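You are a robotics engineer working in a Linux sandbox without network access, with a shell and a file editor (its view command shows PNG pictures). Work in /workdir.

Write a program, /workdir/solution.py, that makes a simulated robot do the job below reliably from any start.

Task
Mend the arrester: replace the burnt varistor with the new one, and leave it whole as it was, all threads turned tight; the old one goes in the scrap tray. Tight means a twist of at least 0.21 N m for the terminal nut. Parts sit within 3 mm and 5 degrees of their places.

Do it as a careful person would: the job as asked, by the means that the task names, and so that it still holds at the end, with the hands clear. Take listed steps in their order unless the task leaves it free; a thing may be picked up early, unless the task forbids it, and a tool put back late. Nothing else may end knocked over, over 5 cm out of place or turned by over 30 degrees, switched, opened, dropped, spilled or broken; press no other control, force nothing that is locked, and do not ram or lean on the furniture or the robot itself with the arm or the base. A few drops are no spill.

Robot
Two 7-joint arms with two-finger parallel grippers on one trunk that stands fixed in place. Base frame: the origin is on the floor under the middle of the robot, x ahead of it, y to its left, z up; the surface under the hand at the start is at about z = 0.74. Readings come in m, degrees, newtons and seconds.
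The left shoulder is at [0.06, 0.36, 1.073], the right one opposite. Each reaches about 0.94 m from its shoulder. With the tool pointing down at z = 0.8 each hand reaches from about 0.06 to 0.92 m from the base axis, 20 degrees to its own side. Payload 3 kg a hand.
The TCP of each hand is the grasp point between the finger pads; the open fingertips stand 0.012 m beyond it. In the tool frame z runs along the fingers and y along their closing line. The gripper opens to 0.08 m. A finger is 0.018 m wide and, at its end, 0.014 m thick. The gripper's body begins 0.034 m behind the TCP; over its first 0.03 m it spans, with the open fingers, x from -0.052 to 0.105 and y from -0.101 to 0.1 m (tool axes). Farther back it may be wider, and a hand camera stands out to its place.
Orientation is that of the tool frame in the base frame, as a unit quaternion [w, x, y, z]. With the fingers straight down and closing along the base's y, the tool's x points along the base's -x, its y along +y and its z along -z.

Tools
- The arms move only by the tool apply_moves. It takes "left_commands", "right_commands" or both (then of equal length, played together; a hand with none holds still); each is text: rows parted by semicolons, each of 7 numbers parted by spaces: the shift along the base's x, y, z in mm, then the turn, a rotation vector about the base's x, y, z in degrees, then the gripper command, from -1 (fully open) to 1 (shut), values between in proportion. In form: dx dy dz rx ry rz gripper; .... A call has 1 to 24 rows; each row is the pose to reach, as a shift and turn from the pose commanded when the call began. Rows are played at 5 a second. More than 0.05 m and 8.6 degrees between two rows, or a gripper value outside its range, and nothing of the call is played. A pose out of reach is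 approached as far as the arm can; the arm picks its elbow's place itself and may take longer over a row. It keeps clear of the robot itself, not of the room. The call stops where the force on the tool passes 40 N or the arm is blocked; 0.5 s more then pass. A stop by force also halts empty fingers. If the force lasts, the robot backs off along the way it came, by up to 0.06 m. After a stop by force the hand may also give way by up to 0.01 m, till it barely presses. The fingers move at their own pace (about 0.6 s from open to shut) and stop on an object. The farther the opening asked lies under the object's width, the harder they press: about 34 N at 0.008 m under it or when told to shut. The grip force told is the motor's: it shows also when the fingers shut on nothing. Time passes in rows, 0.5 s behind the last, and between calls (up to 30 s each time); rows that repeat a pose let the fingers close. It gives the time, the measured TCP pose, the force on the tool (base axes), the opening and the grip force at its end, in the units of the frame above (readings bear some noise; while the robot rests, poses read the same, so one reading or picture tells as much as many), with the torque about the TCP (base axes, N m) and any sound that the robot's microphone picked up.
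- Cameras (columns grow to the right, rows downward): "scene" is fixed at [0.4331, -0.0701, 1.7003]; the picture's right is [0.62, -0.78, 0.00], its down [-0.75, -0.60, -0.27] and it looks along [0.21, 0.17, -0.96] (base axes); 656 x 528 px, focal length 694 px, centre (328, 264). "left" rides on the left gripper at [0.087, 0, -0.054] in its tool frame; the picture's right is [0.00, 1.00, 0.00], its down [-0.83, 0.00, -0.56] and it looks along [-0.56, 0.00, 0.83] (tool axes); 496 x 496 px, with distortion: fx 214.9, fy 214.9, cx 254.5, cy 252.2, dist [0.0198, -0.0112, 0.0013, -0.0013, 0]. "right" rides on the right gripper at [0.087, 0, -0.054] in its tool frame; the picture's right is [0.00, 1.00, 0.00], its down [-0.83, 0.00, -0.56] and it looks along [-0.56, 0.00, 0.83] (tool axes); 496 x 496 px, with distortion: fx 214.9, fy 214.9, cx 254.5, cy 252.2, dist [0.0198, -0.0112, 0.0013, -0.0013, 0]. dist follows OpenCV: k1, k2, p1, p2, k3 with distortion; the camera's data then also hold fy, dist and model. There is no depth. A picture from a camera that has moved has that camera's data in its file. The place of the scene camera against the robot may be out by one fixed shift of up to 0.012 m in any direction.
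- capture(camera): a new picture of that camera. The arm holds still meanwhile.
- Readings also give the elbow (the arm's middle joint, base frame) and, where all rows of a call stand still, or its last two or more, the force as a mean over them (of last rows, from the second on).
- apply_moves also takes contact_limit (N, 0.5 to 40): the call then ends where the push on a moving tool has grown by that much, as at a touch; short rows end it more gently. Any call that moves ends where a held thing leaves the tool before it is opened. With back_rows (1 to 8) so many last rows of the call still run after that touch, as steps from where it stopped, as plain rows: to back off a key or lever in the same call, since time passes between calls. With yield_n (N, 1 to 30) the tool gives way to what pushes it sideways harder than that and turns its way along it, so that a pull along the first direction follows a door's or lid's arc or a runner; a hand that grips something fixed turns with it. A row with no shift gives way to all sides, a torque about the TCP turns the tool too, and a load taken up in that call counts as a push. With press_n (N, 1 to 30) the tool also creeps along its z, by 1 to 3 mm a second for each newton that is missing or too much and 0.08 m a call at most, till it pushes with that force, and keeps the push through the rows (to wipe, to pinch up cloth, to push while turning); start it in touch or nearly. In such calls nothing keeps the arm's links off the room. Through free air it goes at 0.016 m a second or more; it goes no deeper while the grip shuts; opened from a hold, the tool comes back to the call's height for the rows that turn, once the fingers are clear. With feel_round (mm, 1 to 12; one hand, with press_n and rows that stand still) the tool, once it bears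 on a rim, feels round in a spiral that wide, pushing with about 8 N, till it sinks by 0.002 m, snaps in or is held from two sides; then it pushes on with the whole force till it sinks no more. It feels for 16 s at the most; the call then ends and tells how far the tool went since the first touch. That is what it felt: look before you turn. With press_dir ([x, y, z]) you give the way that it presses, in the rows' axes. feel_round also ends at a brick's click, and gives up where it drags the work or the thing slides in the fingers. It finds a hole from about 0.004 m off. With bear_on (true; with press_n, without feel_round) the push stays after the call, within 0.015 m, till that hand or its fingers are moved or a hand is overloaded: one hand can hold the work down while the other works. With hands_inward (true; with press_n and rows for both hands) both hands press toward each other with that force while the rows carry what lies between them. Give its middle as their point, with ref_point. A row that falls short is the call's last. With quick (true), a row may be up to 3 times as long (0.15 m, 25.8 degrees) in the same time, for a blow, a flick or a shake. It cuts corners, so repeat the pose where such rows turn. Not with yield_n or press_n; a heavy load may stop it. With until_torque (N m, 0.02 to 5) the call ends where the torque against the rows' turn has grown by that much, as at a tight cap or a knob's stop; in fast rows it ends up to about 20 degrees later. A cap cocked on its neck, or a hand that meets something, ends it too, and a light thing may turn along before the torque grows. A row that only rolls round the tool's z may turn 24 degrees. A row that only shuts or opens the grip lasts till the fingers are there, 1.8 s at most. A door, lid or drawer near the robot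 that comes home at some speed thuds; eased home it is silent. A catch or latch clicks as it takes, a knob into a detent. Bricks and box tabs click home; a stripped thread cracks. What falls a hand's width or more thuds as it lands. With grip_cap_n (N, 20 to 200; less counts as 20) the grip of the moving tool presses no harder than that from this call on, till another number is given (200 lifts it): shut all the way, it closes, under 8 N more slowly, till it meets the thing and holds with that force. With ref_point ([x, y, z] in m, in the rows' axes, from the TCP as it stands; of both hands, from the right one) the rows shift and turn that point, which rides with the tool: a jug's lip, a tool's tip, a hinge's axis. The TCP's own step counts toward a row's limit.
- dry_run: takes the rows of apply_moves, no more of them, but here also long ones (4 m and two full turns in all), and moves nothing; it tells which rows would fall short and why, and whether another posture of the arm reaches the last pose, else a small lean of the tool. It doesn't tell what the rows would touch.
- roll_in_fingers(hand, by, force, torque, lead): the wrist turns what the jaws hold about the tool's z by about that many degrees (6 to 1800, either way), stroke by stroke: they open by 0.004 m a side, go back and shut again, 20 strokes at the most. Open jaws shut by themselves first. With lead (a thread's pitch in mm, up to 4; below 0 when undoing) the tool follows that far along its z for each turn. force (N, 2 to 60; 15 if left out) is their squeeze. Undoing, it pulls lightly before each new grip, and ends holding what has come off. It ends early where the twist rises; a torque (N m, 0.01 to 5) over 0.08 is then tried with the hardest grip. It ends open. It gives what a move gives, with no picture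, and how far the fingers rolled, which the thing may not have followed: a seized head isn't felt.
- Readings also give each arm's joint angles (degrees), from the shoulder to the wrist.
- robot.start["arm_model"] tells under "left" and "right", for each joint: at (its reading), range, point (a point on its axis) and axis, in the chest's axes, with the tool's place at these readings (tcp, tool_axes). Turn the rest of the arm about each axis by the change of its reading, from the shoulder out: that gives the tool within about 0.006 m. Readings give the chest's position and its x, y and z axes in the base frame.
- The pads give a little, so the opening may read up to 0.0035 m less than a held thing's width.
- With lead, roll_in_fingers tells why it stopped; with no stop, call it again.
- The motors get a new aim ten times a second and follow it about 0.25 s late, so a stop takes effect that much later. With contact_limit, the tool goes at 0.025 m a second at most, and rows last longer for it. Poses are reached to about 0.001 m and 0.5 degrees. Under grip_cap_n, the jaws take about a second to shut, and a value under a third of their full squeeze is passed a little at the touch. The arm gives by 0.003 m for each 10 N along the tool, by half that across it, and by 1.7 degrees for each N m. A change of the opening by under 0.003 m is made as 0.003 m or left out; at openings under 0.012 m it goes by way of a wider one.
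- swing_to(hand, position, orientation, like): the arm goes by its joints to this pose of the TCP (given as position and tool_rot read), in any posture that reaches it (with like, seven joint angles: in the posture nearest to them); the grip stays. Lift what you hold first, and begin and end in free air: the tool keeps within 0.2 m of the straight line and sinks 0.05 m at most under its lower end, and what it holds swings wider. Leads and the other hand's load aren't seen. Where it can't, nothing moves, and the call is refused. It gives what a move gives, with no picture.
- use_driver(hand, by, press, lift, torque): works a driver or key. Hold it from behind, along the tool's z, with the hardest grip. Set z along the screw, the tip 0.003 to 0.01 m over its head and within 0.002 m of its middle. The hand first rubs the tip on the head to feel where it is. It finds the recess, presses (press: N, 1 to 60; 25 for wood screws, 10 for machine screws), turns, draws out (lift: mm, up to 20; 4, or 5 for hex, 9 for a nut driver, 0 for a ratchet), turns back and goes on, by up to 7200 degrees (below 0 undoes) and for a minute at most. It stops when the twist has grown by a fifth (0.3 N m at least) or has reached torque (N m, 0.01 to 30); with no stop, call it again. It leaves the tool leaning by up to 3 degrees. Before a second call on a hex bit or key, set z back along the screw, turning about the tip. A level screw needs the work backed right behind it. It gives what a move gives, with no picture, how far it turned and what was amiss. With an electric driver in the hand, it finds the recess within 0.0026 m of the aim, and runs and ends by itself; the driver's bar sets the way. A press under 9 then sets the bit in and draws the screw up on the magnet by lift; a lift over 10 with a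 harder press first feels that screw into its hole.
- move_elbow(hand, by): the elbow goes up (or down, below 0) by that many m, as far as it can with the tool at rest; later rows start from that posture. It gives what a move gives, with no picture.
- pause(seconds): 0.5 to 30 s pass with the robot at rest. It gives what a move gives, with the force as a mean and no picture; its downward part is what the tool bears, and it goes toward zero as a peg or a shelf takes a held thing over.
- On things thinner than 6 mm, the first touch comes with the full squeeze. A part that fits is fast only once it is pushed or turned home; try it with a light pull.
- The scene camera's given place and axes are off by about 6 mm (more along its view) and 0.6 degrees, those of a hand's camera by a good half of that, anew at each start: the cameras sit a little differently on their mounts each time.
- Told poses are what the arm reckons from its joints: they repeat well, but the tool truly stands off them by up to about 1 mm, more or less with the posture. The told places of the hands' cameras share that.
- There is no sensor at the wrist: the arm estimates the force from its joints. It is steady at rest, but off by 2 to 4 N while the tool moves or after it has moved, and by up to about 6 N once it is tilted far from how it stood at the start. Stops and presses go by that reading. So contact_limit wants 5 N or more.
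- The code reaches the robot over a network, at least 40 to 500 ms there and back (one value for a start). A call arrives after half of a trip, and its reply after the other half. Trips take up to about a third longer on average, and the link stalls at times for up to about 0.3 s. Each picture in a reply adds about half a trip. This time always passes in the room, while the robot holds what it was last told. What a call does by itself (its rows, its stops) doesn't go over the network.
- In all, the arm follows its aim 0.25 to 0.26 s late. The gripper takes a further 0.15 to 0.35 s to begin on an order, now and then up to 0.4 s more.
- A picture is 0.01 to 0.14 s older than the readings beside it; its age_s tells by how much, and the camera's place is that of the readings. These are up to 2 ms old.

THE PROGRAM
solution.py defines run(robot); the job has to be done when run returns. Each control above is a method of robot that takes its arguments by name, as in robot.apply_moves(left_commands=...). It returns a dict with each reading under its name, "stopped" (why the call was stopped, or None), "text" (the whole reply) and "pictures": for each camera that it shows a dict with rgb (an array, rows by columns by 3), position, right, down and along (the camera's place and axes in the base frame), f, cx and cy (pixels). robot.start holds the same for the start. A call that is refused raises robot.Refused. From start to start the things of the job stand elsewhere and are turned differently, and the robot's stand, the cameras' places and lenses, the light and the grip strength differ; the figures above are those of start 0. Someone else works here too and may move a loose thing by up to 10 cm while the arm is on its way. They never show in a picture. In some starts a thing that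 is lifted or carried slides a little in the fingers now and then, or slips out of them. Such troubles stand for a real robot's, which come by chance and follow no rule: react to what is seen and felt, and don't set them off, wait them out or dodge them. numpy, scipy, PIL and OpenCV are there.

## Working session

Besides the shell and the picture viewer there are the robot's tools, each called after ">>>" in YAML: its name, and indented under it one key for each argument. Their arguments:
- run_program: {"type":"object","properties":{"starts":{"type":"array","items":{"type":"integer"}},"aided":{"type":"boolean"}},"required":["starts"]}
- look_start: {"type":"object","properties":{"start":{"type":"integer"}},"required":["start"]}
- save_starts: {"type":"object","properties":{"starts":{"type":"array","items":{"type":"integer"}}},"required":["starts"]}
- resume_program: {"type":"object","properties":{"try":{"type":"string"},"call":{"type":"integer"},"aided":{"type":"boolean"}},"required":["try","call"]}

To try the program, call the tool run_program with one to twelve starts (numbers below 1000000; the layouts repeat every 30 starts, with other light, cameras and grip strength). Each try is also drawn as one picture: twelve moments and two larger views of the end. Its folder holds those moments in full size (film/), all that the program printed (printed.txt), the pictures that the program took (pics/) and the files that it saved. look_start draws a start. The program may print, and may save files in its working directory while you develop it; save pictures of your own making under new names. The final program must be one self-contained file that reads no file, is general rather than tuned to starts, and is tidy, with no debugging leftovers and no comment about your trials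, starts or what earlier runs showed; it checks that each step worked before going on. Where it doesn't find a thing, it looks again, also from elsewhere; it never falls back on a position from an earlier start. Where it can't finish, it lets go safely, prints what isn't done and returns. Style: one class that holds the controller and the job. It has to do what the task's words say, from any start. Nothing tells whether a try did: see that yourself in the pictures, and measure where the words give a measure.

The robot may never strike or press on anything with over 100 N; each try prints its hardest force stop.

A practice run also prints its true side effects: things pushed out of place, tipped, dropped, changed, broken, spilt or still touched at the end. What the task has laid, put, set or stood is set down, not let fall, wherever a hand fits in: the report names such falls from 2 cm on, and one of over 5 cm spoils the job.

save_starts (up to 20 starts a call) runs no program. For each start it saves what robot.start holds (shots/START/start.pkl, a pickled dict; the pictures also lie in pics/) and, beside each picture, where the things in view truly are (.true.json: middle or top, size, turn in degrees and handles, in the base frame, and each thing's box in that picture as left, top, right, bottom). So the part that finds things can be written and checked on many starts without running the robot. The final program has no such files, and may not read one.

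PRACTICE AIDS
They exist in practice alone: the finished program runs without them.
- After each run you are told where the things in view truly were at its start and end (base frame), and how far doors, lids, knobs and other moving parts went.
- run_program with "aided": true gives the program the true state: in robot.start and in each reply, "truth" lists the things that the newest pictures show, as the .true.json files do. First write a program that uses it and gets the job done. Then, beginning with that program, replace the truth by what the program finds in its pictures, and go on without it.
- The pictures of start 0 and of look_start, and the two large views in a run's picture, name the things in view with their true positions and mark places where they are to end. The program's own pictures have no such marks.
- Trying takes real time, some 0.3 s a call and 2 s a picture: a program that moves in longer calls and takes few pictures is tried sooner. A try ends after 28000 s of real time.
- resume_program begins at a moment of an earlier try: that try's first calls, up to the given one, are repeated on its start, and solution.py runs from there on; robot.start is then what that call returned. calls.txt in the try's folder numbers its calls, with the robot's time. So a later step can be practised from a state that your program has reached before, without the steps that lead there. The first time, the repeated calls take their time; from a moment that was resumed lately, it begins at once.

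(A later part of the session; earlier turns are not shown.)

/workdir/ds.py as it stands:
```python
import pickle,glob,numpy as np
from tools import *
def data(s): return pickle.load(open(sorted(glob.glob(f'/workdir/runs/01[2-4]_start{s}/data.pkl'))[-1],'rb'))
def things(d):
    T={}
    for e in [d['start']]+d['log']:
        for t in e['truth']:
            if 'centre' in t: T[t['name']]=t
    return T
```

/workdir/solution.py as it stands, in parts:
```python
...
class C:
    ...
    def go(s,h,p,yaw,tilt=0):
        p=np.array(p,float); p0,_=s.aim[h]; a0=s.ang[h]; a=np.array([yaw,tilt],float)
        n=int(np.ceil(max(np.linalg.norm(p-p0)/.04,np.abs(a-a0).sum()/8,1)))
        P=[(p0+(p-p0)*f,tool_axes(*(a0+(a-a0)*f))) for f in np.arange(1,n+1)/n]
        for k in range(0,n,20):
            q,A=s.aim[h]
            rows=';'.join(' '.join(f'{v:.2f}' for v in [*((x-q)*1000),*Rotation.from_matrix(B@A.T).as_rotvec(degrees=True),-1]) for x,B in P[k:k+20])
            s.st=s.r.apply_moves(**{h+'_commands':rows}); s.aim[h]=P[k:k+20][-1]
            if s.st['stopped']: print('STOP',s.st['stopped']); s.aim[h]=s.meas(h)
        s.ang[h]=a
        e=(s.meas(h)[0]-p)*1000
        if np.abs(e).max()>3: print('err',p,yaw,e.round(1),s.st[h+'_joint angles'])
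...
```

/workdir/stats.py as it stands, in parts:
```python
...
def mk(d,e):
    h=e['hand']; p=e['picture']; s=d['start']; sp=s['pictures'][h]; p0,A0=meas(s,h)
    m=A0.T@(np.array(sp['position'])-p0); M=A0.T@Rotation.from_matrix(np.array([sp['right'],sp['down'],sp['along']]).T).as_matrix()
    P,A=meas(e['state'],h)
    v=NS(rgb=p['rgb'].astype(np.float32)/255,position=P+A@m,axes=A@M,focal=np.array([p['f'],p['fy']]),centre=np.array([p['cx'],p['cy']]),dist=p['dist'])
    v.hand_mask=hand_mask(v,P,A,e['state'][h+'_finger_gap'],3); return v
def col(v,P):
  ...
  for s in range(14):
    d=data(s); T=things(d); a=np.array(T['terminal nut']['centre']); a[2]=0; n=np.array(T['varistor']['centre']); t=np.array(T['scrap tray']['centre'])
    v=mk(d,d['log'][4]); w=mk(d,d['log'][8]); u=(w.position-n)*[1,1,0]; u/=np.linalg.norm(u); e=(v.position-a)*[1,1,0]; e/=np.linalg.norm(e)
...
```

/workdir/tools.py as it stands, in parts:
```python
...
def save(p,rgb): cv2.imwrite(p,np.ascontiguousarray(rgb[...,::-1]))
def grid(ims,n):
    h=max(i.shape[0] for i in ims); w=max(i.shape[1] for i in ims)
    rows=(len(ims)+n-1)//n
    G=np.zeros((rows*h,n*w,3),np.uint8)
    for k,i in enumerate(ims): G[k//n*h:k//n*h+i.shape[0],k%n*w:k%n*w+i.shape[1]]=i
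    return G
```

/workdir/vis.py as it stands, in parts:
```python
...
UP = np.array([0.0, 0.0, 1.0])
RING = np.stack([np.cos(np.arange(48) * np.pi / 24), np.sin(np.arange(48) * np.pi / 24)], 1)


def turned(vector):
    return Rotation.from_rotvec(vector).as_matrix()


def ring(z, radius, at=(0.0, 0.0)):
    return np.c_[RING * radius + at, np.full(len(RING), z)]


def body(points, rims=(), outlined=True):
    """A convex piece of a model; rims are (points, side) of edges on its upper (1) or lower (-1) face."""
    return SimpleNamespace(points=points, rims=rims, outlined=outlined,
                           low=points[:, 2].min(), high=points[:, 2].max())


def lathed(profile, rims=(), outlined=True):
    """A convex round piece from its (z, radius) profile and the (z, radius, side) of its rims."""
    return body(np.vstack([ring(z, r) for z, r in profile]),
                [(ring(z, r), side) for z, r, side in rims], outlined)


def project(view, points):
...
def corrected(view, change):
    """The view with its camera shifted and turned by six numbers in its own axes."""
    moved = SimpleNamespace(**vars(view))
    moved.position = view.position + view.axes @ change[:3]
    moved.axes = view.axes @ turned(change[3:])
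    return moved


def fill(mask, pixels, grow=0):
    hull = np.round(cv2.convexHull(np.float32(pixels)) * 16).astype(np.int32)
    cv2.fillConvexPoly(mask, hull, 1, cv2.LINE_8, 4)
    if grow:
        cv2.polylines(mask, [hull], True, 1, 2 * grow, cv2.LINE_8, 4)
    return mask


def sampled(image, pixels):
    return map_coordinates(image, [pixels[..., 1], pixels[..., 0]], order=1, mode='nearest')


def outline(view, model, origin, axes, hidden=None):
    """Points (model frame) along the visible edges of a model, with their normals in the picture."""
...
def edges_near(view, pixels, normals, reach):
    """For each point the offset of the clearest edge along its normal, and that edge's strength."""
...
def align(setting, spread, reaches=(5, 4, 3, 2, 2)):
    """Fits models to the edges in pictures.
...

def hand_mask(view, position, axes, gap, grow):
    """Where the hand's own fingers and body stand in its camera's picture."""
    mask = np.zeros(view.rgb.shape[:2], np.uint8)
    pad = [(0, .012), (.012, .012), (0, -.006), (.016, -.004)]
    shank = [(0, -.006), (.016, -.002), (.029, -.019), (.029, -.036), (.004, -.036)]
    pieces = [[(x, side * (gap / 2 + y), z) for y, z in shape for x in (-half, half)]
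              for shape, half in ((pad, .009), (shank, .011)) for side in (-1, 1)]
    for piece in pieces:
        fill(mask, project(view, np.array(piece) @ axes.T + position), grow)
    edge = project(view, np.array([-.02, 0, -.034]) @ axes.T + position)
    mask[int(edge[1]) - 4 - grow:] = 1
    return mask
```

View /workdir/v/a.png

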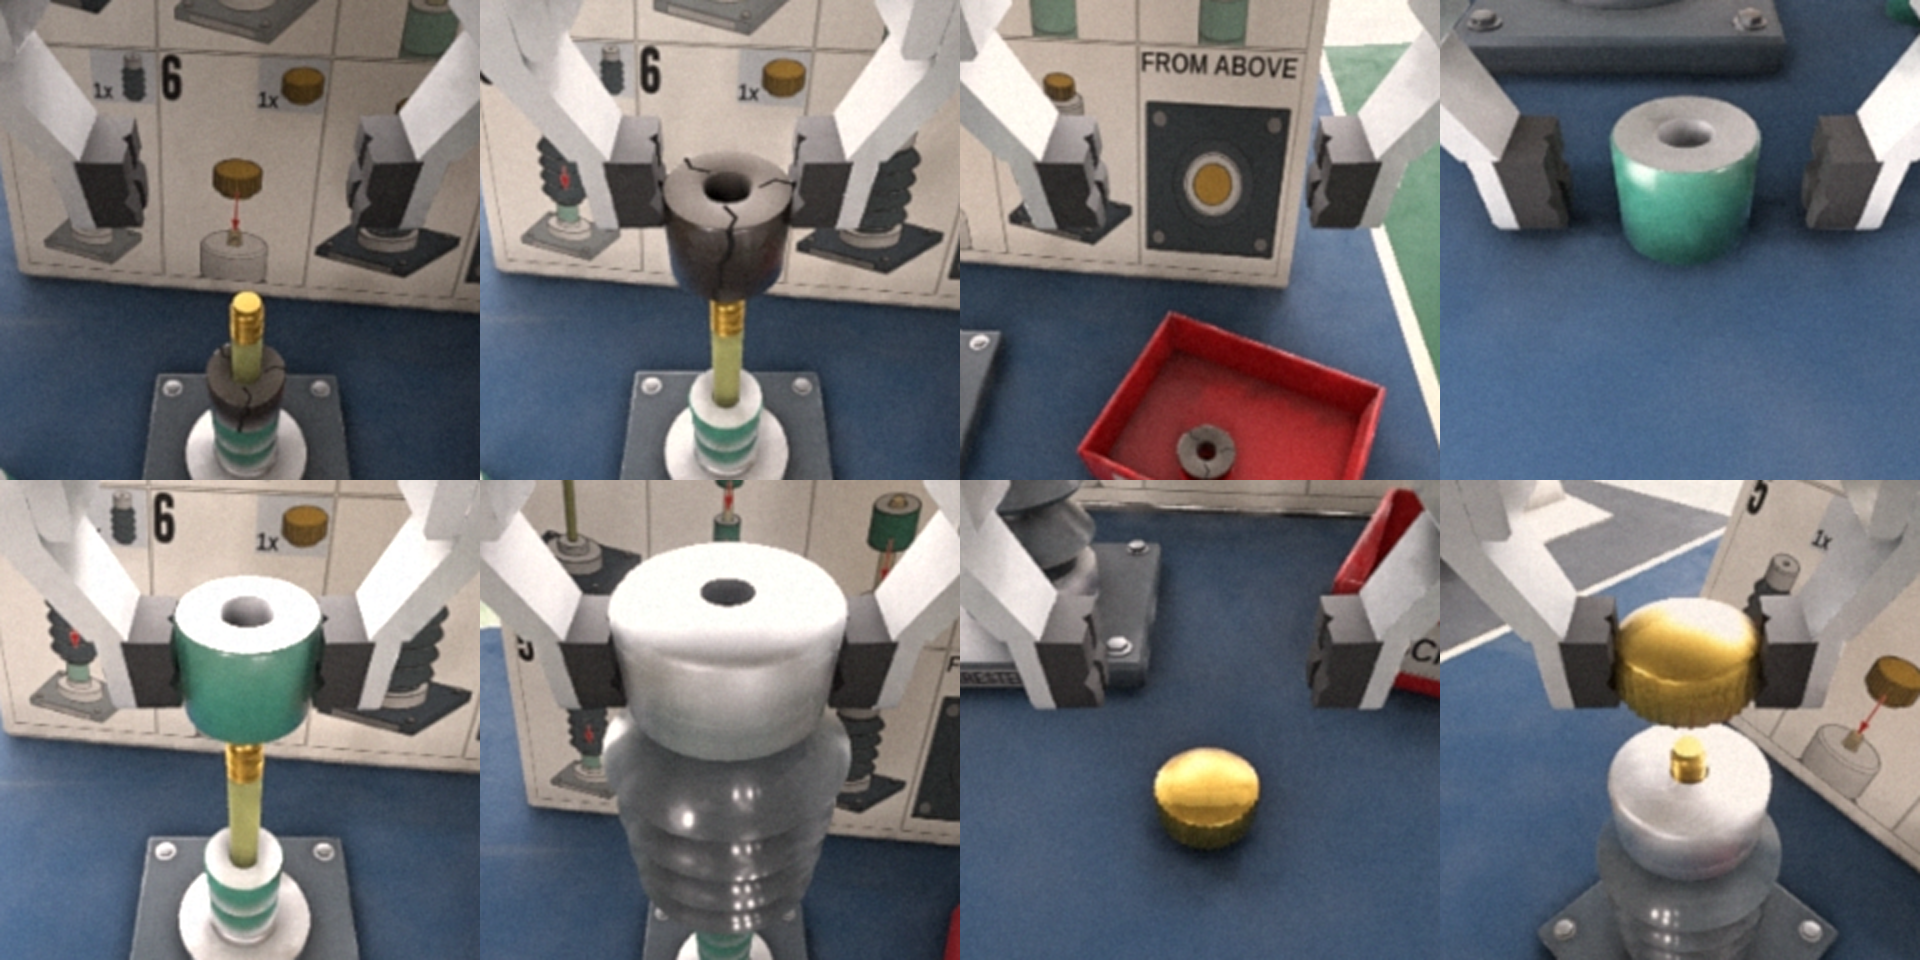

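```bash
cd /workdir && python - <<'E'
src=open('vis.py').read()
src=src[:src.index('def hand_mask')]
src+='''def hand_mask(view, position, axes, gap):
    """Where the hand's own fingers and body stand in its camera's picture."""
    mask = np.zeros(view.rgb.shape[:2], np.uint8)
    pad = [(0, .012), (.012, .012), (0, -.006), (.016, -.004)]
    shank = [(0, -.006), (.016, -.002), (.029, -.019), (.029, -.036), (.004, -.036)]
    for shape, half in (pad, .009), (shank, .011):
        for side in -1, 1:
            corners = [(x, side * (gap / 2 + y), z) for y, z in shape for x in (-half, half)]
            fill(mask, project(view, np.array(corners) @ axes.T + position), 3)
    mask[int(project(view, axes @ [.02, 0, -.034] + position)[1]) - 8:] = 1
    return mask


def colour_keys(rgb):
    """Sorts the pixels by hue, with the mat as the reference for the colour cast."""
    level = np.log(cv2.GaussianBlur(rgb, (0, 0), 1.0) + 0.02)
    hue = level[..., ::2] - level[..., 1:2]
    mat = np.linalg.norm(hue - MAT_HUE, axis=2) < 0.15
    if mat.mean() > 0.03:
        hue += MAT_HUE - np.median(hue[mat], axis=0)
    red, blue = hue[..., 0], hue[..., 1]
    keys = {'mat': (blue > 0.13) & (blue - red > 0.3) & (blue + red > -0.2), 'red': (red > 0.5) & (blue > -0.35),
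            'green': (red < -0.15) & (blue + red < -0.2), 'gold': (blue < -0.25) & (red > -0.1) & (red < 0.5)}
    keys['grey'] = ~np.any(list(keys.values()), axis=0)
    return keys


def from_above(views, colours, z, masked=()):
    """Per cell of the level z: the share of the views that show one of these colours, and how many see it."""
    cells = np.dstack([CELLS, np.full(CELLS.shape[:2], z)])
    shown, seen = np.zeros((2, *CELLS.shape[:2]), np.float32)
    for view in views:
        hidden = view.hand_mask.copy()
        for points in masked:
            fill(hidden, project(view, points), 2)
        pixels = np.float32(project(view, cells))
        clear = cv2.remap(1 - hidden, pixels, None, cv2.INTER_NEAREST)
        key = np.float32(np.any([view.keys[colour] for colour in colours], axis=0))
        shown += cv2.remap(key, pixels, None, cv2.INTER_LINEAR) * clear
        seen += clear
    return shown / np.maximum(seen, 1), seen


def around(plan, inner, outer):
    """The mean of a plan over a ring about each cell; unseen cells count little, and as zero."""
    share, seen = plan
    steps = np.arange(-int(outer / CELL), int(outer / CELL) + 1) * CELL
    distance = np.hypot(*np.meshgrid(steps, steps))
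    kernel, weight = np.float32((distance >= inner) & (distance <= outer)), np.float32(np.maximum(seen, 0.2))
    return cv2.filter2D(share * weight, -1, kernel) / cv2.filter2D(weight, -1, kernel)


def peak(score):
    """The middle of a plan's highest spot, and its height."""
    best = np.unravel_index(score.argmax(), score.shape)
    top = (score > score[best] - 0.08) & (np.linalg.norm(CELLS - CELLS[best], axis=2) < 0.02)
    return CELLS[top].mean(0), float(score[best])
'''
src=src.replace("RING = np","""CELL = 0.0025
CELLS = np.dstack(np.meshgrid(np.arange(0.15, 1.05, CELL), np.arange(-0.5, 0.6, CELL), indexing='ij'))
MAT_HUE = np.array([-0.26, 0.25])
RING = np""")
open('vis.py','w').write(src)
E
sed -i "s/finger_gap'\],3)/finger_gap'])/" stats.py fitdims.py
cat > t1.py <<'E'
from stats import *
PAL={'mat':(30,50,120),'red':(255,0,0),'green':(0,255,0),'gold':(255,220,0),'grey':(170,170,170)}
def lab(v):
    v.keys=colour_keys(v.rgb); im=np.zeros(v.rgb.shape,np.uint8)
    for k,c in PAL.items(): im[v.keys[k]]=c
    im[v.hand_mask>0]//=3
    return im[::-1,::-1]
if __name__=='__main__':
    ims=[]
    for s,i in [(2,0),(7,0),(8,0),(12,2),(3,4),(7,8),(8,8),(12,4),(6,8),(10,6),(13,8),(1,8)]:
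        d=data(s); ims.append(lab(mk(d,d['log'][i]))[40:440])
    save('v/a.png',grid(ims,4))
E
python t1.py
```

```text
(no output)
```

View /workdir/v/a.png

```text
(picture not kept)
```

```bash
cd /workdir
cat > t2.py <<'E'
from stats import *
from scipy.optimize import least_squares
import time,sys
I=np.eye(3)
def raised(m,z,rims=True): return [body(b.points+[0,0,z],[(r+[0,0,z],s) for r,s in b.rims] if rims else [],b.outlined) for b in m]
def square(h,z): return np.array([[h,h,z],[-h,h,z],[-h,-h,z],[h,-h,z]])
def models(mode=0,h=.055,pz=.7515):
    bolts=[(ring(pz+.001,.0056,p[:2]),1) for p in square(.044,0)]
    if mode==0: plate=[body(square(h,pz),[(square(h,pz),1)]+bolts,False)]
    if mode==1: plate=[body(np.vstack([square(h,.74),square(h,pz)]),bolts)]
    if mode==2: plate=[body(square(h,pz),bolts,False)]
    return plate
H=[lathed([(z,.033),(z+.001,.033),(z+.014,.0215)]) for z in .0075+.019*np.arange(4)]+[lathed([(.08,.0235),(.1015,.0235),(.103,.022)],[(.103,.0051,1)])]
N=[lathed([(.0033,.0156),(.0151,.0156),(.0163,.0125),(.018,.005)])]
V=[lathed([(0,.015),(.022,.015)],[(.022,.015,1),(.022,.0055,1)])]
def nutscore(views):
    gold=from_above(views,['gold'],.877)
    return around(gold,0,.014)-around(gold,.024,.034)
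def calib(d,plate,use=(3,4,5,6)):
    S=[mk(d,e) for e in d['log']]
    for v in S: v.keys=colour_keys(v.rgb)
    a,sc=peak(nutscore(S[:3]))
    near=np.linalg.norm(CELLS-a,axis=2)<.035
    W=[S[i] for i in use]
    px=[project(v,np.r_[peak(nutscore([v])*near)[0],.877]) for v in W]
    f=lambda t: np.r_[np.concatenate([project(corrected(v,np.r_[t[:3],0,0,0]),np.r_[a+t[3:],.877])-p for v,p in zip(W,px)]),t/.005]
    t0=least_squares(f,np.zeros(5),loss='soft_l1',f_scale=2).x
    c0=np.r_[t0[:3],0,0,0]; o=np.r_[a+t0[3:],0]
    full=plate+raised(H,.764,False)+raised(N,.867)
    t,sh=align(lambda t:[(corrected(v,c0+t[:6]),full,o+np.r_[t[6:8],0],turned(UP*t[8])) for v in W],[.004]*3+[.008]*3+[.003]*2+[.01],(7,6,5,4,3,2,2))
    return S,a,sc,c0,c0+t[:6],o[:2]+t[6:8],t[8],sh
if __name__=='__main__':
  for mode in map(int,sys.argv[1:]):
    E=[]
    for s in range(14):
        d=data(s); T=things(d); ta=np.array(T['terminal nut']['centre'][:2]); n=np.array(T['varistor']['centre'][:2])
        t0=time.time(); S,a,sc,c0,c,o,yaw,sh=calib(d,models(mode))
        es=[]
        for i in (7,8):
            v=corrected(S[i],c); t,s2=align(lambda t:[(v,V,np.r_[n+t,.74],I)],[.003]*2); es+=[*t*1000,s2]
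        print(s,'coarse',(a-ta)*1000,round(sc,2),'c0',c0[:3]*1000,'c',c*1000,'axis',(o-ta)*1000,round(np.degrees(yaw),1),round(sh,2),'var',np.array(es),round(time.time()-t0,1))
        E.append([*(o-ta)*1000,*es])
    print('mean',np.mean(E,0),'sd',np.std(E,0))
E
python t2.py 0; python t2.py 1 2 | grep mean
```

```text
0 coarse [ 0.83 -3.12] 0.98 c0 [-0.55 -1.69 -0.31] c [-1.12 -2.23 -0.2  -5.88  5.57 -0.54] axis [0.17 0.23] -0.4 0.77 var [ 0.35 -0.62  0.93  0.29  0.4   0.9 ] 0.5
1 coarse [-6.25 -1.25] 0.92 c0 [0.46 2.67 2.41] c [ 0.59  0.87  0.35 -8.52 -2.02 -3.12] axis [-0.06 -0.35] -0.1 0.78 var [ 0.18 -1.99  0.97  0.11 -0.36  0.87] 0.5
2 coarse [-1.25 -6.25] 0.99 c0 [3.23 0.9  1.85] c [ 3.69  0.4   4.35 -6.55 -2.48 -5.44] axis [-0.89 -1.43] -0.3 0.82 var [-0.54 -1.65  0.88 -0.85 -0.82  0.81] 0.5
3 coarse [-2.5  2. ] 0.98 c0 [-2.84 -0.99 -3.15] c [ -3.2   -2.3    4.78 -10.96   4.85   0.42] axis [0.21 0.04] -0.2 0.76 var [1.03 0.49 0.96 0.38 0.29 0.9 ] 0.5
4 coarse [-11.58   0.13] 0.72 c0 [ -1.29   7.45 -10.66] c [ -0.77   5.1   -9.05 -12.41  -3.35  -6.2 ] axis [-0.15 -0.39] -0.3 0.8 var [ 0.1  -1.8   0.98  0.3  -0.4   0.89] 0.5
5 coarse [-3.75 -1.25] 0.95 c0 [-0.08  1.41 -4.14] c [-0.19  0.39 -7.24 -7.07  1.95  1.86] axis [-0.49 -0.4 ] 0.0 0.77 var [ 0.6  -0.66  0.92 -0.81 -0.3   0.88] 0.5
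6 coarse [ 3.33 -0.62] 1.0 c0 [ 0.95 -3.36 -4.33] c [  1.11  -5.47  -7.43 -12.52   1.03   3.26] axis [-0.03 -0.58] 0.2 0.8 var [ 0.29 -0.71  0.98 -0.43 -0.59  0.94] 0.5
7 coarse [3.17 6.67] 0.9 c0 [-6.55 -3.45 -0.55] c [ -6.07  -5.12  -1.33 -13.21  -4.34  -1.15] axis [-0.14  0.19] 0.2 0.85 var [ 0.82 -1.54  0.95  0.23 -0.07  0.93] 0.5
8 coarse [ 2.83 -1.17] 0.99 c0 [-0.42 -2.99 -1.85] c [-0.75 -3.98 -2.62 -7.79  3.58  2.62] axis [0.39 0.36] -0.0 0.77 var [0.91 0.51 0.9  0.05 0.94 0.91] 0.5
9 coarse [0. 0.] 0.94 c0 [ 1.07 -2.43 -1.38] c [ 1.47 -2.79  3.01 -4.72 -1.82  0.65] axis [ 0.   -0.11] 0.2 0.73 var [-0.52 -1.15  0.96  0.14  0.07  0.92] 0.4
10 coarse [-5.96  1.54] 0.83 c0 [ -4.3    1.2  -12.22] c [-3.93 -0.9  -7.04 -8.77  1.36  0.42] axis [ 0.21 -0.16] -0.1 0.79 var [ 1.07 -0.7   0.92  0.33 -0.53  0.8 ] 0.5
11 coarse [-0.71  0.  ] 0.95 c0 [-0.59 -1.68 -6.83] c [-0.72 -3.72 -5.67 -5.13  5.56  0.29] axis [0.18 0.74] -0.2 0.76 var [0.58 0.03 0.91 0.25 0.37 0.85] 0.5
12 coarse [-5.96 -4.04] 0.9 c0 [ 3.29  1.69 -1.3 ] c [  2.1   -0.51   1.25 -12.56   7.66   3.94] axis [-0.05  0.07] -0.1 0.74 var [ 0.6  -0.25  0.83  0.27 -0.22  0.77] 0.5
13 coarse [ 2.95 -7.05] 0.91 c0 [ 4.19 -4.5  -0.81] c [  2.71  -5.84  -0.88 -10.26  12.24   4.72] axis [-0.04  0.28] -0.3 0.8 var [ 0.12 -1.24  0.99  0.49 -0.24  0.95] 0.5
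mean [-0.05 -0.11  0.4  -0.81  0.93  0.05 -0.1   0.88] sd [0.31 0.5  0.49 0.77 0.04 0.42 0.46 0.05]
mean [-0.11 -0.13  0.13 -0.79  0.93 -0.07 -0.1   0.88] sd [0.3  0.51 0.43 0.76 0.04 0.4  0.45 0.05]
mean [-0.04 -0.13  0.13 -0.7   0.93 -0.07 -0.06  0.88] sd [0.3  0.5  0.47 0.79 0.04 0.4  0.46 0.05]
```

```bash
cd /workdir && sed -i "s/centre=np.array(\[p\['cx'\],p\['cy'\]\])/centre=np.array([p['cx'],p['cy']])-.5/" stats.py && cat > t3.py <<'E'
from t2 import *
# pooled look at model biases: per-start fit with extra nuisance numbers
R=[]
for s in range(14):
    d=data(s); T=things(d); n=np.array(T['varistor']['centre'][:2]); plate=models(1)
    S,a,sc,c0,c,o,yaw,sh=calib(d,plate); o=np.r_[o,0]
    HH=raised(H[:4],.764,False); CC=raised(H[4:],.764,False); NN=raised(N,.867); full=plate+HH+CC+NN
    row=[]
    for i in (3,4,5,6):
        v=corrected(S[i],c)
        for m,rest in ((plate,HH+CC+NN),(HH,CC+NN),(CC,NN),(NN,[])):
            hid=v.hand_mask.copy()
            for b in rest: fill(hid,project(v,b.points+o),1)
            P,Nn=outline(v,m,o,I,hid); uv=project(v,P+o); off,st=edges_near(v,uv,Nn,2); k=(st>.1)&(abs(off)<1.6)
            cen=uv.mean(0); out=np.sign(((uv-cen)*Nn).sum(1))
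            A=np.c_[Nn,out][k]; x=np.linalg.lstsq(np.r_[A,np.eye(3)*.5],np.r_[off[k],0,0,0],rcond=None)[0]; row.append(x)
    R.append(row); 
R=np.array(R).reshape(14,4,4,3)
for j,nm in enumerate(['plate','sheds','cap','nut']): print(nm,'far',R[:,::2,j].mean((0,1)),'near',R[:,1::2,j].mean((0,1)),'sd',R[:,:,j].std((0,1)))
E
python t3.py
```

```text
plate far [ 0.08  0.06 -0.07] near [-0.07 -0.24 -0.14] sd [0.21 0.33 0.13]
sheds far [-0.03  0.01  0.1 ] near [-0.03 -0.1   0.07] sd [0.18 0.28 0.11]
cap far [-0.01  0.34 -0.01] near [0.08 0.21 0.01] sd [0.25 0.28 0.12]
nut far [ 0.01  0.13 -0.  ] near [-0.01  0.01  0.05] sd [0.19 0.28 0.08]
```

```bash
cd /workdir && cat > t4.py <<'E'
import t2
from t2 import *
H0,N0=t2.H,t2.N
D=[data(s) for s in range(14)]
for dn,dh,h,pz in [(0,0,.055,.7515),(.0006,0,.055,.7515),(0,.0006,.055,.7515),(-.0006,-.0006,.055,.7515),(0,0,.0547,.7515),(0,0,.055,.7505),(0,0,.055,.7525)]:
    t2.N=raised(N0,dn); t2.H=raised(H0,dh); E=[]
    for d in D:
        T=things(d); ta=np.array(T['terminal nut']['centre'][:2]); n=np.array(T['varistor']['centre'][:2])
        S,a,sc,c0,c,o,yaw,sh=calib(d,models(1,h,pz)); es=[]
        for i in (7,8):
            v=corrected(S[i],c); t,s2=align(lambda t:[(v,V,np.r_[n+t,.74],I)],[.003]*2); u=v.axes[:2,2]/np.linalg.norm(v.axes[:2,2]); e=(t-(o-ta)*.7)*1000; es+=[e@u,e@[-u[1],u[0]]]
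        E.append([*c*1000,sh*10,*es])
    print(dn,dh,h,pz,np.mean(E,0),np.std(E,0)[7:])
E
python t4.py
```

```text
0 0 0.055 0.7515 [-0.38 -1.63 -2.14 -5.1  -0.14 -0.87  8.05  0.49 -0.55  0.05  0.01] [0.36 0.64 0.31 0.26]
0.0006 0 0.055 0.7515 [-0.36 -1.29 -2.49 -4.33 -0.23 -0.9   8.02  0.58 -0.56  0.24  0.01] [0.36 0.65 0.31 0.26]
0 0.0006 0.055 0.7515 [-0.4  -1.41 -2.08 -4.41 -0.02 -0.85  8.04  0.56 -0.54  0.16  0.01] [0.35 0.65 0.31 0.26]
-0.0006 -0.0006 0.055 0.7515 [-0.37 -2.12 -1.77 -6.18 -0.17 -0.83  7.99  0.31 -0.55 -0.26  0.01] [0.37 0.64 0.31 0.25]
0 0 0.0547 0.7515 [-0.36 -1.7  -1.87 -5.54 -0.33 -0.92  8.06  0.57 -0.58  0.07 -0.01] [0.36 0.65 0.31 0.26]
0 0 0.055 0.7505 [-0.4  -1.35 -1.85 -3.13 -0.02 -0.85  8.1   0.34 -0.55 -0.03  0.01] [0.35 0.64 0.31 0.26]
0 0 0.055 0.7525 [-0.37 -1.84 -2.35 -6.57 -0.19 -0.84  7.91  0.6  -0.55  0.1   0.01] [0.37 0.65 0.31 0.26]
```

```bash
cd /workdir
cut -c1-230 runs/011_start0/printed.txt | tail -42; grep -h -o "stopped.*" runs/0*/printed.txt | cut -c1-400 | sort | uniq -c | sort -rn | head -5
```

```text
stroke -10  [0.7005, 0.0799, 0.8815] F [1.5, -1.4, 0.5] M [0.02, 0.13, -0.07] q7 29.0 t 469.1 []
   truth [('terminal nut', [0.7, 0.08, 0.876], 89.0, 0)]
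stroke -10  [0.7004, 0.08, 0.8812] F [0.1, 0.0, 1.0] M [-0.06, 0.25, 0.04] q7 19.6 t 470.6 []
   truth [('terminal nut', [0.7, 0.08, 0.876], 78.0, 0)]
stroke -10  [0.7004, 0.0799, 0.8812] F [-1.2, -1.0, 1.6] M [-0.03, 0.1, 0.09] q7 10.7 t 472.0 []
   truth [('terminal nut', [0.7, 0.08, 0.876], 69.0, 0)]
stroke -10  [0.7004, 0.0798, 0.8811] F [0.2, -0.2, 0.5] M [-0.12, 0.13, 0.03] q7 1.4 t 473.5 []
   truth [('terminal nut', [0.7, 0.08, 0.876], 59.0, 0)]
stroke -10  [0.7003, 0.0798, 0.8811] F [-1.7, 0.0, 1.6] M [-0.02, -0.17, -0.1] q7 -7.6 t 475.0 []
   truth [('terminal nut', [0.7, 0.08, 0.876], 49.0, 0)]
stroke -10  [0.7003, 0.0797, 0.8811] F [2.3, -0.4, -1.1] M [-0.09, 0.23, 0.0] q7 -16.7 t 476.4 []
   truth [('terminal nut', [0.7, 0.08, 0.876], 38.0, 0)]
stroke -10  [0.7002, 0.0797, 0.881] F [-0.4, -1.8, 0.4] M [0.03, -0.18, 0.0] q7 -26.0 t 477.9 []
   truth [('terminal nut', [0.7, 0.08, 0.876], 28.0, 0)]
stroke -10  [0.7002, 0.0797, 0.881] F [2.1, -0.3, -1.1] M [-0.19, 0.13, 0.03] q7 -35.1 t 479.4 []
   truth [('terminal nut', [0.7, 0.08, 0.876], 18.0, 0)]
stroke -10  [0.7001, 0.0797, 0.8809] F [0.0, 0.2, 0.5] M [-0.1, -0.09, 0.3] q7 -43.7 t 480.8 []
   truth [('terminal nut', [0.7, 0.08, 0.876], 9.0, 0)]
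stroke -10  [0.7002, 0.0788, 0.8813] F [-0.2, -4.4, 0.8] M [0.05, 0.12, 0.34] q7 -52.8 t 482.3 []
   truth [('terminal nut', [0.7, 0.08, 0.876], 6.0, 0)]
stroke -10  [0.7003, 0.0798, 0.8813] F [-3.8, -0.7, 1.2] M [-0.05, 0.0, 0.37] q7 -62.0 t 483.9 []
   truth [('terminal nut', [0.7, 0.08, 0.876], 6.0, 0)]
stroke -10  [0.7004, 0.0803, 0.8815] F [-0.8, -1.0, 0.8] M [0.03, 0.03, 0.45] q7 -71.2 t 485.4 []
   truth [('terminal nut', [0.7, 0.08, 0.876], 6.0, 0)]
stroke -10  [0.7002, 0.0799, 0.8815] F [-3.5, -0.3, 1.6] M [-0.05, 0.02, 0.19] q7 -80.6 t 486.9 []
   truth [('terminal nut', [0.7, 0.08, 0.876], 6.0, 0)]
stroke -10  [0.7004, 0.0805, 0.8817] F [-1.0, -0.4, 0.5] M [-0.05, -0.08, 0.34] q7 -89.2 t 488.4 []
   truth [('terminal nut', [0.7, 0.08, 0.876], 6.0, 0)]
stroke -10  [0.7002, 0.0802, 0.8818] F [-1.0, -0.1, 1.9] M [0.1, 0.18, 0.07] q7 -99.0 t 489.8 []
   truth [('terminal nut', [0.7, 0.08, 0.876], 6.0, 0)]
stroke -10  [0.7004, 0.0803, 0.8818] F [1.0, -0.6, -0.3] M [0.17, 0.05, 0.47] q7 -107.6 t 491.3 []
   truth [('terminal nut', [0.7, 0.08, 0.876], 6.0, 0)]
stroke -10  [0.7, 0.08, 0.8818] F [-0.7, -0.3, 1.3] M [-0.15, -0.12, 0.24] q7 -116.9 t 492.8 []
   truth [('terminal nut', [0.7, 0.08, 0.876], 6.0, 0)]
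stroke -10  [0.7001, 0.0801, 0.8818] F [-1.8, -2.1, -0.1] M [0.02, -0.06, 0.35] q7 -126.4 t 494.2 []
   truth [('terminal nut', [0.7, 0.08, 0.876], 6.0, 0)]
stroke -10  [0.7007, 0.0801, 0.8819] F [1.0, -1.8, 0.0] M [0.08, 0.12, 0.37] q7 -135.8 t 495.7 []
   truth [('terminal nut', [0.7, 0.08, 0.876], 6.0, 0)]
stroke -10  [0.7006, 0.08, 0.8819] F [-0.8, -2.6, 0.9] M [0.16, -0.16, 0.26] q7 -144.9 t 497.2 []
   truth [('terminal nut', [0.7, 0.08, 0.876], 6.0, 0)]
stroke -10  [0.7007, 0.0798, 0.8818] F [-2.2, 0.3, 0.1] M [-0.03, -0.16, 0.35] q7 -154.1 t 498.8 []
   truth [('terminal nut', [0.7, 0.08, 0.876], 5.0, 0)]
      7 stopped in row 3 (left hand): it sank and bears again, or is held from two sides; the commanded pose is now the measured one
      1 stopped: it has come off its thread and is still held
      1 stopped': None, 'text': 'left hand would fall short: row 2, 3 (row 2: the arm is stretched; short by 0.238 m and 0.0 degrees; another posture of the arm reaches the last pose)', 'left hand would fall short': 'row 2, 3 (row 2: the arm is stretched; short by 0.238 m and 0.0 degrees; another posture of the arm reaches the last pose)', 'truth': [{'name': 'varistor', 'centre': [0.677, 0.212, 0.751], 's
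      1 stopped', 'text', 't', 'left_position', 'left_tool_rot', 'left_contact_force', 'left_moment', 'left_finger_gap', 'left_gripper_force', 'left_joint angles', 'left_elbow', 'right_position', 'right_tool_rot', 'right_contact_force', 'right_moment', 'right_finger_gap', 'right_gripper_force', 'right_joint angles', 'right_elbow', 'chest position', 'chest axes', 'taken', 'truth', 'pictures', 'arm_model']
      1 stopped in row 9 (left hand): the force on the tool changed by as much as was asked; the commanded pose now lies on the row's line, as far along as the tool got F [-0.4, 0.7, 2.7] gap 0.0311 t 122.5 []
```

```bash
cd /workdir && sed -n '/^def run/,$p' runs/011_start0/solution.py; grep -h "commanded" runs/0*/printed.txt | cut -c1-600 | head -4
```

```text
def run(robot):
    j=J(robot); ax=np.array([.7,.08]); L='left'; j.g[L]=1
    z=.8895
    j.grip(L,.1); j.move(L,[*ax,z],Rz(45)@DOWN)
    for k in range(8):
        j.grip(L,1); z-=.001; stroke(j,L,[*ax,z],-240); j.tr(j.cap(L,'t'),zmin=.87)
        j.grip(L,.1); stroke(j,L,[*ax,z],240)
    j.grip(L,1)
    for k in range(24):
        z-=.0015/36; o=stroke(j,L,[*ax,z],-10,step=5); j.tr(j.cap(L,'t'),zmin=.87)
        if abs(o['left_moment'][2])>.6: break
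move left [0.7  0.08 0.92] err [ 0.6  0.9 -5.4] [-0.23 -0.11 17.36] stopped in row 11 (left hand): the held thing left the tool; the commanded pose is now the measured one F [0.1, 0.1, 0.4] gap 0.0 t 165.4 []
move left [0.58  0.    0.745] err [-0.9 -0.4  7.3] [-0.11  0.11  0.11] stopped in row 6 (left hand): the force on the tool changed by as much as was asked; the commanded pose now lies on the row's line, as far along as the tool got F [-0.5, -1.1, 1.3] gap 0.0 t 171.2 []
move left [0.7  0.08 0.9 ] err [ -0.5   0.  -31.7] [ 0.    0.46 -0.11] stopped in row 7 (left hand): the force on the tool passed its limit at 45 N (the readings are from after the stop); the commanded pose is now the measured one F [0.3, -0.1, -4.5] gap 0.0465 t 185.0 []
move left [0.7   0.08  0.995] err [  0.5  -0.8 -77.2] [ 0.11  0.11 -0.11] stopped in row 6 (left hand): the held thing left the tool; the commanded pose is now the measured one F [-0.1, -0.7, -1.4] gap 0.0266 t 187.1 []
```

```bash
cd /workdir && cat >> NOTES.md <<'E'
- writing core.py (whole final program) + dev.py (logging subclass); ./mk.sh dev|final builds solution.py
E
python - <<'E'
vis=open('vis.py').read()
funcs=vis[vis.index('def turned'):]
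head='''"""Mends the surge arrester.

The nut, the housing and the varistors over the burnt one are parked on the mat, the burnt one goes
into the scrap tray, and the arrester is built up again with the new varistor. All places come from
the hand cameras: colours give the rough place, a fit of each part's outline the exact one.

A pose is [x, y, z, yaw, tilt, roll] in m and degrees; with all angles zero the fingers point down.
A LookupError means that a step has to be tried again, a RuntimeError that the job has to be given up.
"""
from types import SimpleNamespace

import cv2
import numpy as np
from scipy.ndimage import distance_transform_edt, map_coordinates
from scipy.optimize import least_squares
from scipy.spatial.distance import cdist
from scipy.spatial.transform import Rotation

TABLE, PLATE_TOP, TRAY_FLOOR, TRAY_RIM, ROD_TOP, ROOM_TOP = 0.74, 0.751, 0.743, 0.775, 0.8762, 1.02
HOUSING_SEAT, STACK_FOOT, NUT_SEAT = 0.764, 0.772, 0.867
LOWEST_GRIP = ROD_TOP - 0.0327
PITCH, TIGHT = 0.0015, 0.21
WRIST_RANGE = np.array([-185.0, 95.0])

UP, LEVEL, DOWN = np.array([0.0, 0.0, 1.0]), np.eye(3), np.diag([-1.0, 1.0, -1.0])
RING = np.stack([np.cos(np.arange(48) * np.pi / 24), np.sin(np.arange(48) * np.pi / 24)], 1)
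CORNERS = np.array([[1.0, 1.0], [-1.0, 1.0], [-1.0, -1.0], [1.0, -1.0]])
CELL = 0.0025
CELLS = np.dstack(np.meshgrid(np.arange(0.15, 1.05, CELL), np.arange(-0.5, 0.6, CELL), indexing='ij'))
MAT_HUE = np.array([-0.26, 0.25])


'''
open('p1.py','w').write(head+funcs)
E
cat > p2.py <<'E'


def tool_axes(pose):
    return Rotation.from_euler('ZYX', pose[3:], degrees=True).as_matrix() @ DOWN


def upright(xy, z, yaw):
    return np.array([xy[0], xy[1], z, yaw, 0.0, 0.0])


def hand_points(gap):
    """Points on the underside of the fingers, the gripper's body, its camera and the wrist (tool frame)."""
    slabs = [(-.009, .009, gap / 2, gap / 2 + .015, .012), (-.011, .011, gap / 2 + .012, gap / 2 + .029, -.012),
             (-.028, .028, .012, .101, -.034), (-.052, .105, 0, .024, -.034), (-.05, .1, .03, .05, -.1)]
    return np.array([(x, side * y, z) for x0, x1, y0, y1, z in slabs for side in (-1, 1)
                     for x in np.linspace(x0, x1, 2 + int((x1 - x0) / .014))
                     for y in np.linspace(y0, y1, 2 + int((y1 - y0) / .014))])


def raised(model, z):
    return [body(piece.points + UP * z) for piece in model]


def new_part(name, seat):
    """A part's shape, colours and grip, and where it is; seat is the height of its foot on the arrester."""
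    if name == 'nut':
        model = [lathed([(.0033, .0156), (.0151, .0156), (.0163, .0125), (.018, .005)])]
        kind = dict(radius=.0156, height=.018, width=.031, hold=.0138, colours=['gold'], mark='gold')
    elif name == 'housing':
        model = [lathed([(z, .033), (z + .001, .033), (z + .014, .0215)]) for z in .0075 + .019 * np.arange(4)]
        model.append(lathed([(.08, .0235), (.1015, .0235), (.103, .022)], [(.103, .0051, 1)]))
        kind = dict(radius=.033, height=.103, width=.047, hold=.094, colours=['grey'], mark='grey')
    else:
        rims = [(z, radius, side) for z, side in ((0, -1), (.022, 1)) for radius in (.015, .0055)]
        model = [lathed([(0, .015), (.022, .015)], rims)]
        mark = 'grey' if name == 'burnt varistor' else 'green'
        kind = dict(radius=.015, height=.022, width=.03, hold=.016, colours=['grey', mark], mark=mark)
    return SimpleNamespace(name=name, seat=seat, model=model, points=np.vstack([piece.points for piece in model]),
                           place='lost', foot=np.zeros(3), axes=LEVEL, turn=0.0, wrong_spots=[], **kind)


def plate_model():
    bolts = [(ring(PLATE_TOP + .001, .0056, at), 1) for at in CORNERS * .044]
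    return [body(np.vstack([np.c_[CORNERS * .055, np.full(4, z)] for z in (TABLE, PLATE_TOP)]), bolts)]


def middle(part):
    return part.foot + part.axes[:, 2] * part.height / 2


def surface(part):
    return part.points @ part.axes.T + part.foot


def colour_fit(view, part, foot, axes):
    """How well the colours inside the outline of a part at this pose are the part's own, 0 to 1."""
    inside = np.zeros_like(view.hand_mask)
    for piece in part.model:
        fill(inside, project(view, piece.points @ axes.T + foot))
    inside = inside > view.hand_mask
    if inside.sum() < 30:
        return 0.0
    own = np.any([view.keys[colour][inside] for colour in part.colours], axis=0).mean()
    return min(own / 0.6, view.keys[part.mark][inside].mean() / 0.08, 1.0)


def match(view, part, foot, axes, spread):
    """Fits a part's outline near a pose (spread: x, y, z, turn about the upright); gives score, foot, axes."""
    def placed(numbers):
        turn, half = turned(UP * numbers[3]), axes[:, 2] * part.height / 2
        return foot + numbers[:3] + half - turn @ half, turn @ axes

    numbers, share = align(lambda trial: [(view, part.model, *placed(trial))], spread)
    return (share * colour_fit(view, part, *placed(numbers)), *placed(numbers))


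class Mender:
    def __init__(self, robot):
        self.robot, self.state = robot, robot.start
        self.arms = [self.new_arm('left', 1), self.new_arm('right', -1)]
        self.main = self.arms[0]
        self.nut, self.housing = new_part('nut', NUT_SEAT), new_part('housing', HOUSING_SEAT)
        self.spare = new_part('new varistor', None)
        self.parts = [self.nut, self.housing, self.spare]
        self.axis, self.plate_axes, self.tray = None, LEVEL, None
        self.room = np.full(CELLS.shape[:2], -1.0)
        self.undone = []

    def new_arm(self, side, sign):
        arm = SimpleNamespace(side=side, sign=sign, shoulder=np.array([0.06, 0.36 * sign, 1.073]),
                              grip=-1.0, held=None, calibrated=False)
        arm.aim = self.measured(arm, 0.0)
        picture, axes = self.state['pictures'][side], tool_axes(arm.aim)
        told = Rotation.from_matrix(np.transpose([picture['right'], picture['down'], picture['along']]))
        arm.mount = SimpleNamespace(position=(picture['position'] - arm.aim[:3]) @ axes,
                                    axes=axes.T @ told.as_matrix())
        return arm

    # Moving

    def measured(self, arm, near_yaw):
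        w, x, y, z = self.state[arm.side + '_tool_rot']
        angles = (Rotation.from_quat([x, y, z, w]) * Rotation.from_matrix(DOWN)).as_euler('ZYX', degrees=True)
        angles[0] += 360 * round((near_yaw - angles[0]) / 360)
        return np.r_[self.state[arm.side + '_position'], angles]

    def gap(self, arm):
        return self.state[arm.side + '_finger_gap']

    def play(self, arm, rows, goal, **options):
        """Plays rows that lead to a pose and keeps track of the commanded pose; False if they were stopped."""
        text = ';'.join(' '.join(f'{number:.2f}' for number in [*row, arm.grip]) for row in rows)
        self.state = self.robot.apply_moves(**{arm.side + '_commands': text}, **options)
        stopped = self.state['stopped'] or ''
        reached, way = self.measured(arm, (arm.aim[3] + goal[3]) / 2), goal - arm.aim
        if "row's line" in stopped and way.any():
            weighted = way * np.repeat([1.0, 1e-6], 3)
            arm.aim = arm.aim + way * ((reached - arm.aim) @ weighted) / (way @ weighted)
        else:
            arm.aim = reached if stopped or 'press_n' in options else goal
        part = arm.held
        if part and ('left the tool' in stopped or self.gap(arm) < part.width - 0.006):
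            arm.held, part.place, part.foot = None, 'lost', reached[:3] - UP * part.gripped
            raise LookupError(f'the {part.name} slipped out of the fingers')
        return not stopped

    def move(self, arm, goal, step=0.035, **options):
        """Goes straight to a pose; False if the hand was stopped on the way."""
        way = goal - arm.aim
        count = int(max(np.linalg.norm(way[:3]) / step, np.abs(way[3:]).sum() / 7.5)) + 1
        poses = np.linspace(arm.aim, goal, count + 1)[1:]
        for leg in np.array_split(poses, (count + 21) // 22):
            turns = Rotation.from_matrix(tool_axes(leg[0]) @ tool_axes(arm.aim).T if len(leg) == 0 else
                                         [tool_axes(pose) @ tool_axes(arm.aim).T for pose in leg])
            rows = np.c_[(leg[:, :3] - arm.aim[:3]) * 1000, turns.as_rotvec(degrees=True)]
            if not self.play(arm, rows, leg[-1], **options):
                return False
        return True

    def glide(self, arm, goal, step=0.035):
        """A move through free air, which has to arrive."""
        if np.abs((goal - arm.aim) * np.repeat([1000, 1], 3)).max() < 0.4:
            return
        arrived = self.move(arm, goal, step)
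        miss = self.measured(arm, goal[3]) - goal
        if not arrived or np.abs(miss * np.repeat([1000, 2], 3)).max() > 6:
            arm.aim = goal + miss
            raise LookupError(f'the {arm.side} hand did not get where it was sent')
        arm.aim = goal + 0.3 * miss

    def feel_to(self, arm, z, limit=7):
        """Goes up or down to a height; False if a touch ended the move."""
        return self.move(arm, np.r_[arm.aim[:2], z, arm.aim[3:]], 0.005, contact_limit=limit)

    def rise(self, arm, z):
        if z > arm.aim[2]:
            self.glide(arm, np.r_[arm.aim[:2], z, arm.aim[3:]], 0.015)

    def spin(self, arm, by, lead=0.0, step=20, **options):
        """Rolls the wrist about the upright, rising by lead for each turn."""
        way = np.array([0, 0, lead * by / 360, by, 0, 0])
        shares = np.linspace(0, 1, int(np.ceil(abs(by) / step - 0.01)) + 1 if abs(by) > step else 2)[1:]
        return self.play(arm, np.outer(shares, [0, 0, way[2] * 1000, 0, 0, by]), arm.aim + way, **options)

    def set_gap(self, arm, gap):
        grip = max(1 - gap / 0.04, -1.0)
        if grip != arm.grip:
            arm.grip = grip
            self.play(arm, np.zeros((1, 6)), arm.aim)

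    # Planning

    def stretch(self, arm, pose):
        """By how much a pose lies beyond the arm's reach; negative within it."""
        along = tool_axes(pose)[:, 2]
        flange = pose[:3] - 0.207 * along - arm.shoulder
        return np.hypot(flange @ along, np.linalg.norm(np.cross(flange, along)) - 0.088) - 0.7

    def reaches(self, arm, xy, z=TABLE):
        return self.stretch(arm, upright(xy, z, 0)) < 0

    def yaw_range(self, arm, xy):
        x, y = xy[:2] - arm.shoulder[:2]
        return np.sort(np.degrees(np.arctan2(y, x)) + arm.sign * WRIST_RANGE)

    def obstacles(self, without=None):
        """What stands on the mat, as upright cylinders: x, y, radius, top."""
        things = [(0, 0, 0, 0)]
        if self.axis is not None:
            things += [(*self.axis, 0.055, PLATE_TOP), (*self.axis, 0.032, STACK_FOOT), (*self.axis, 0.016, ROD_TOP)]
            things += [(*at, 0.018, PLATE_TOP + 0.005) for at in self.axis + CORNERS @ self.plate_axes[:2, :2].T * 0.042]
        if self.tray is not None:
            things += [(*at, 0.005, TRAY_RIM) for at in np.vstack(np.linspace(self.tray, np.roll(self.tray, 1, 0), 10))]
        for part in self.parts:
            if part is not without and part.place not in ('hand', 'lost'):
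                points, centre = surface(part), middle(part)[:2]
                things.append((*centre, np.linalg.norm(points[:, :2] - centre, axis=1).max(), points[:, 2].max()))
        return np.array(things)

    def clearances(self, arm, poses, without=None):
        """For each pose the room between the hand with its load and each obstacle, the mat's border last."""
        shape, things, result = hand_points(self.gap(arm)), self.obstacles(without), []
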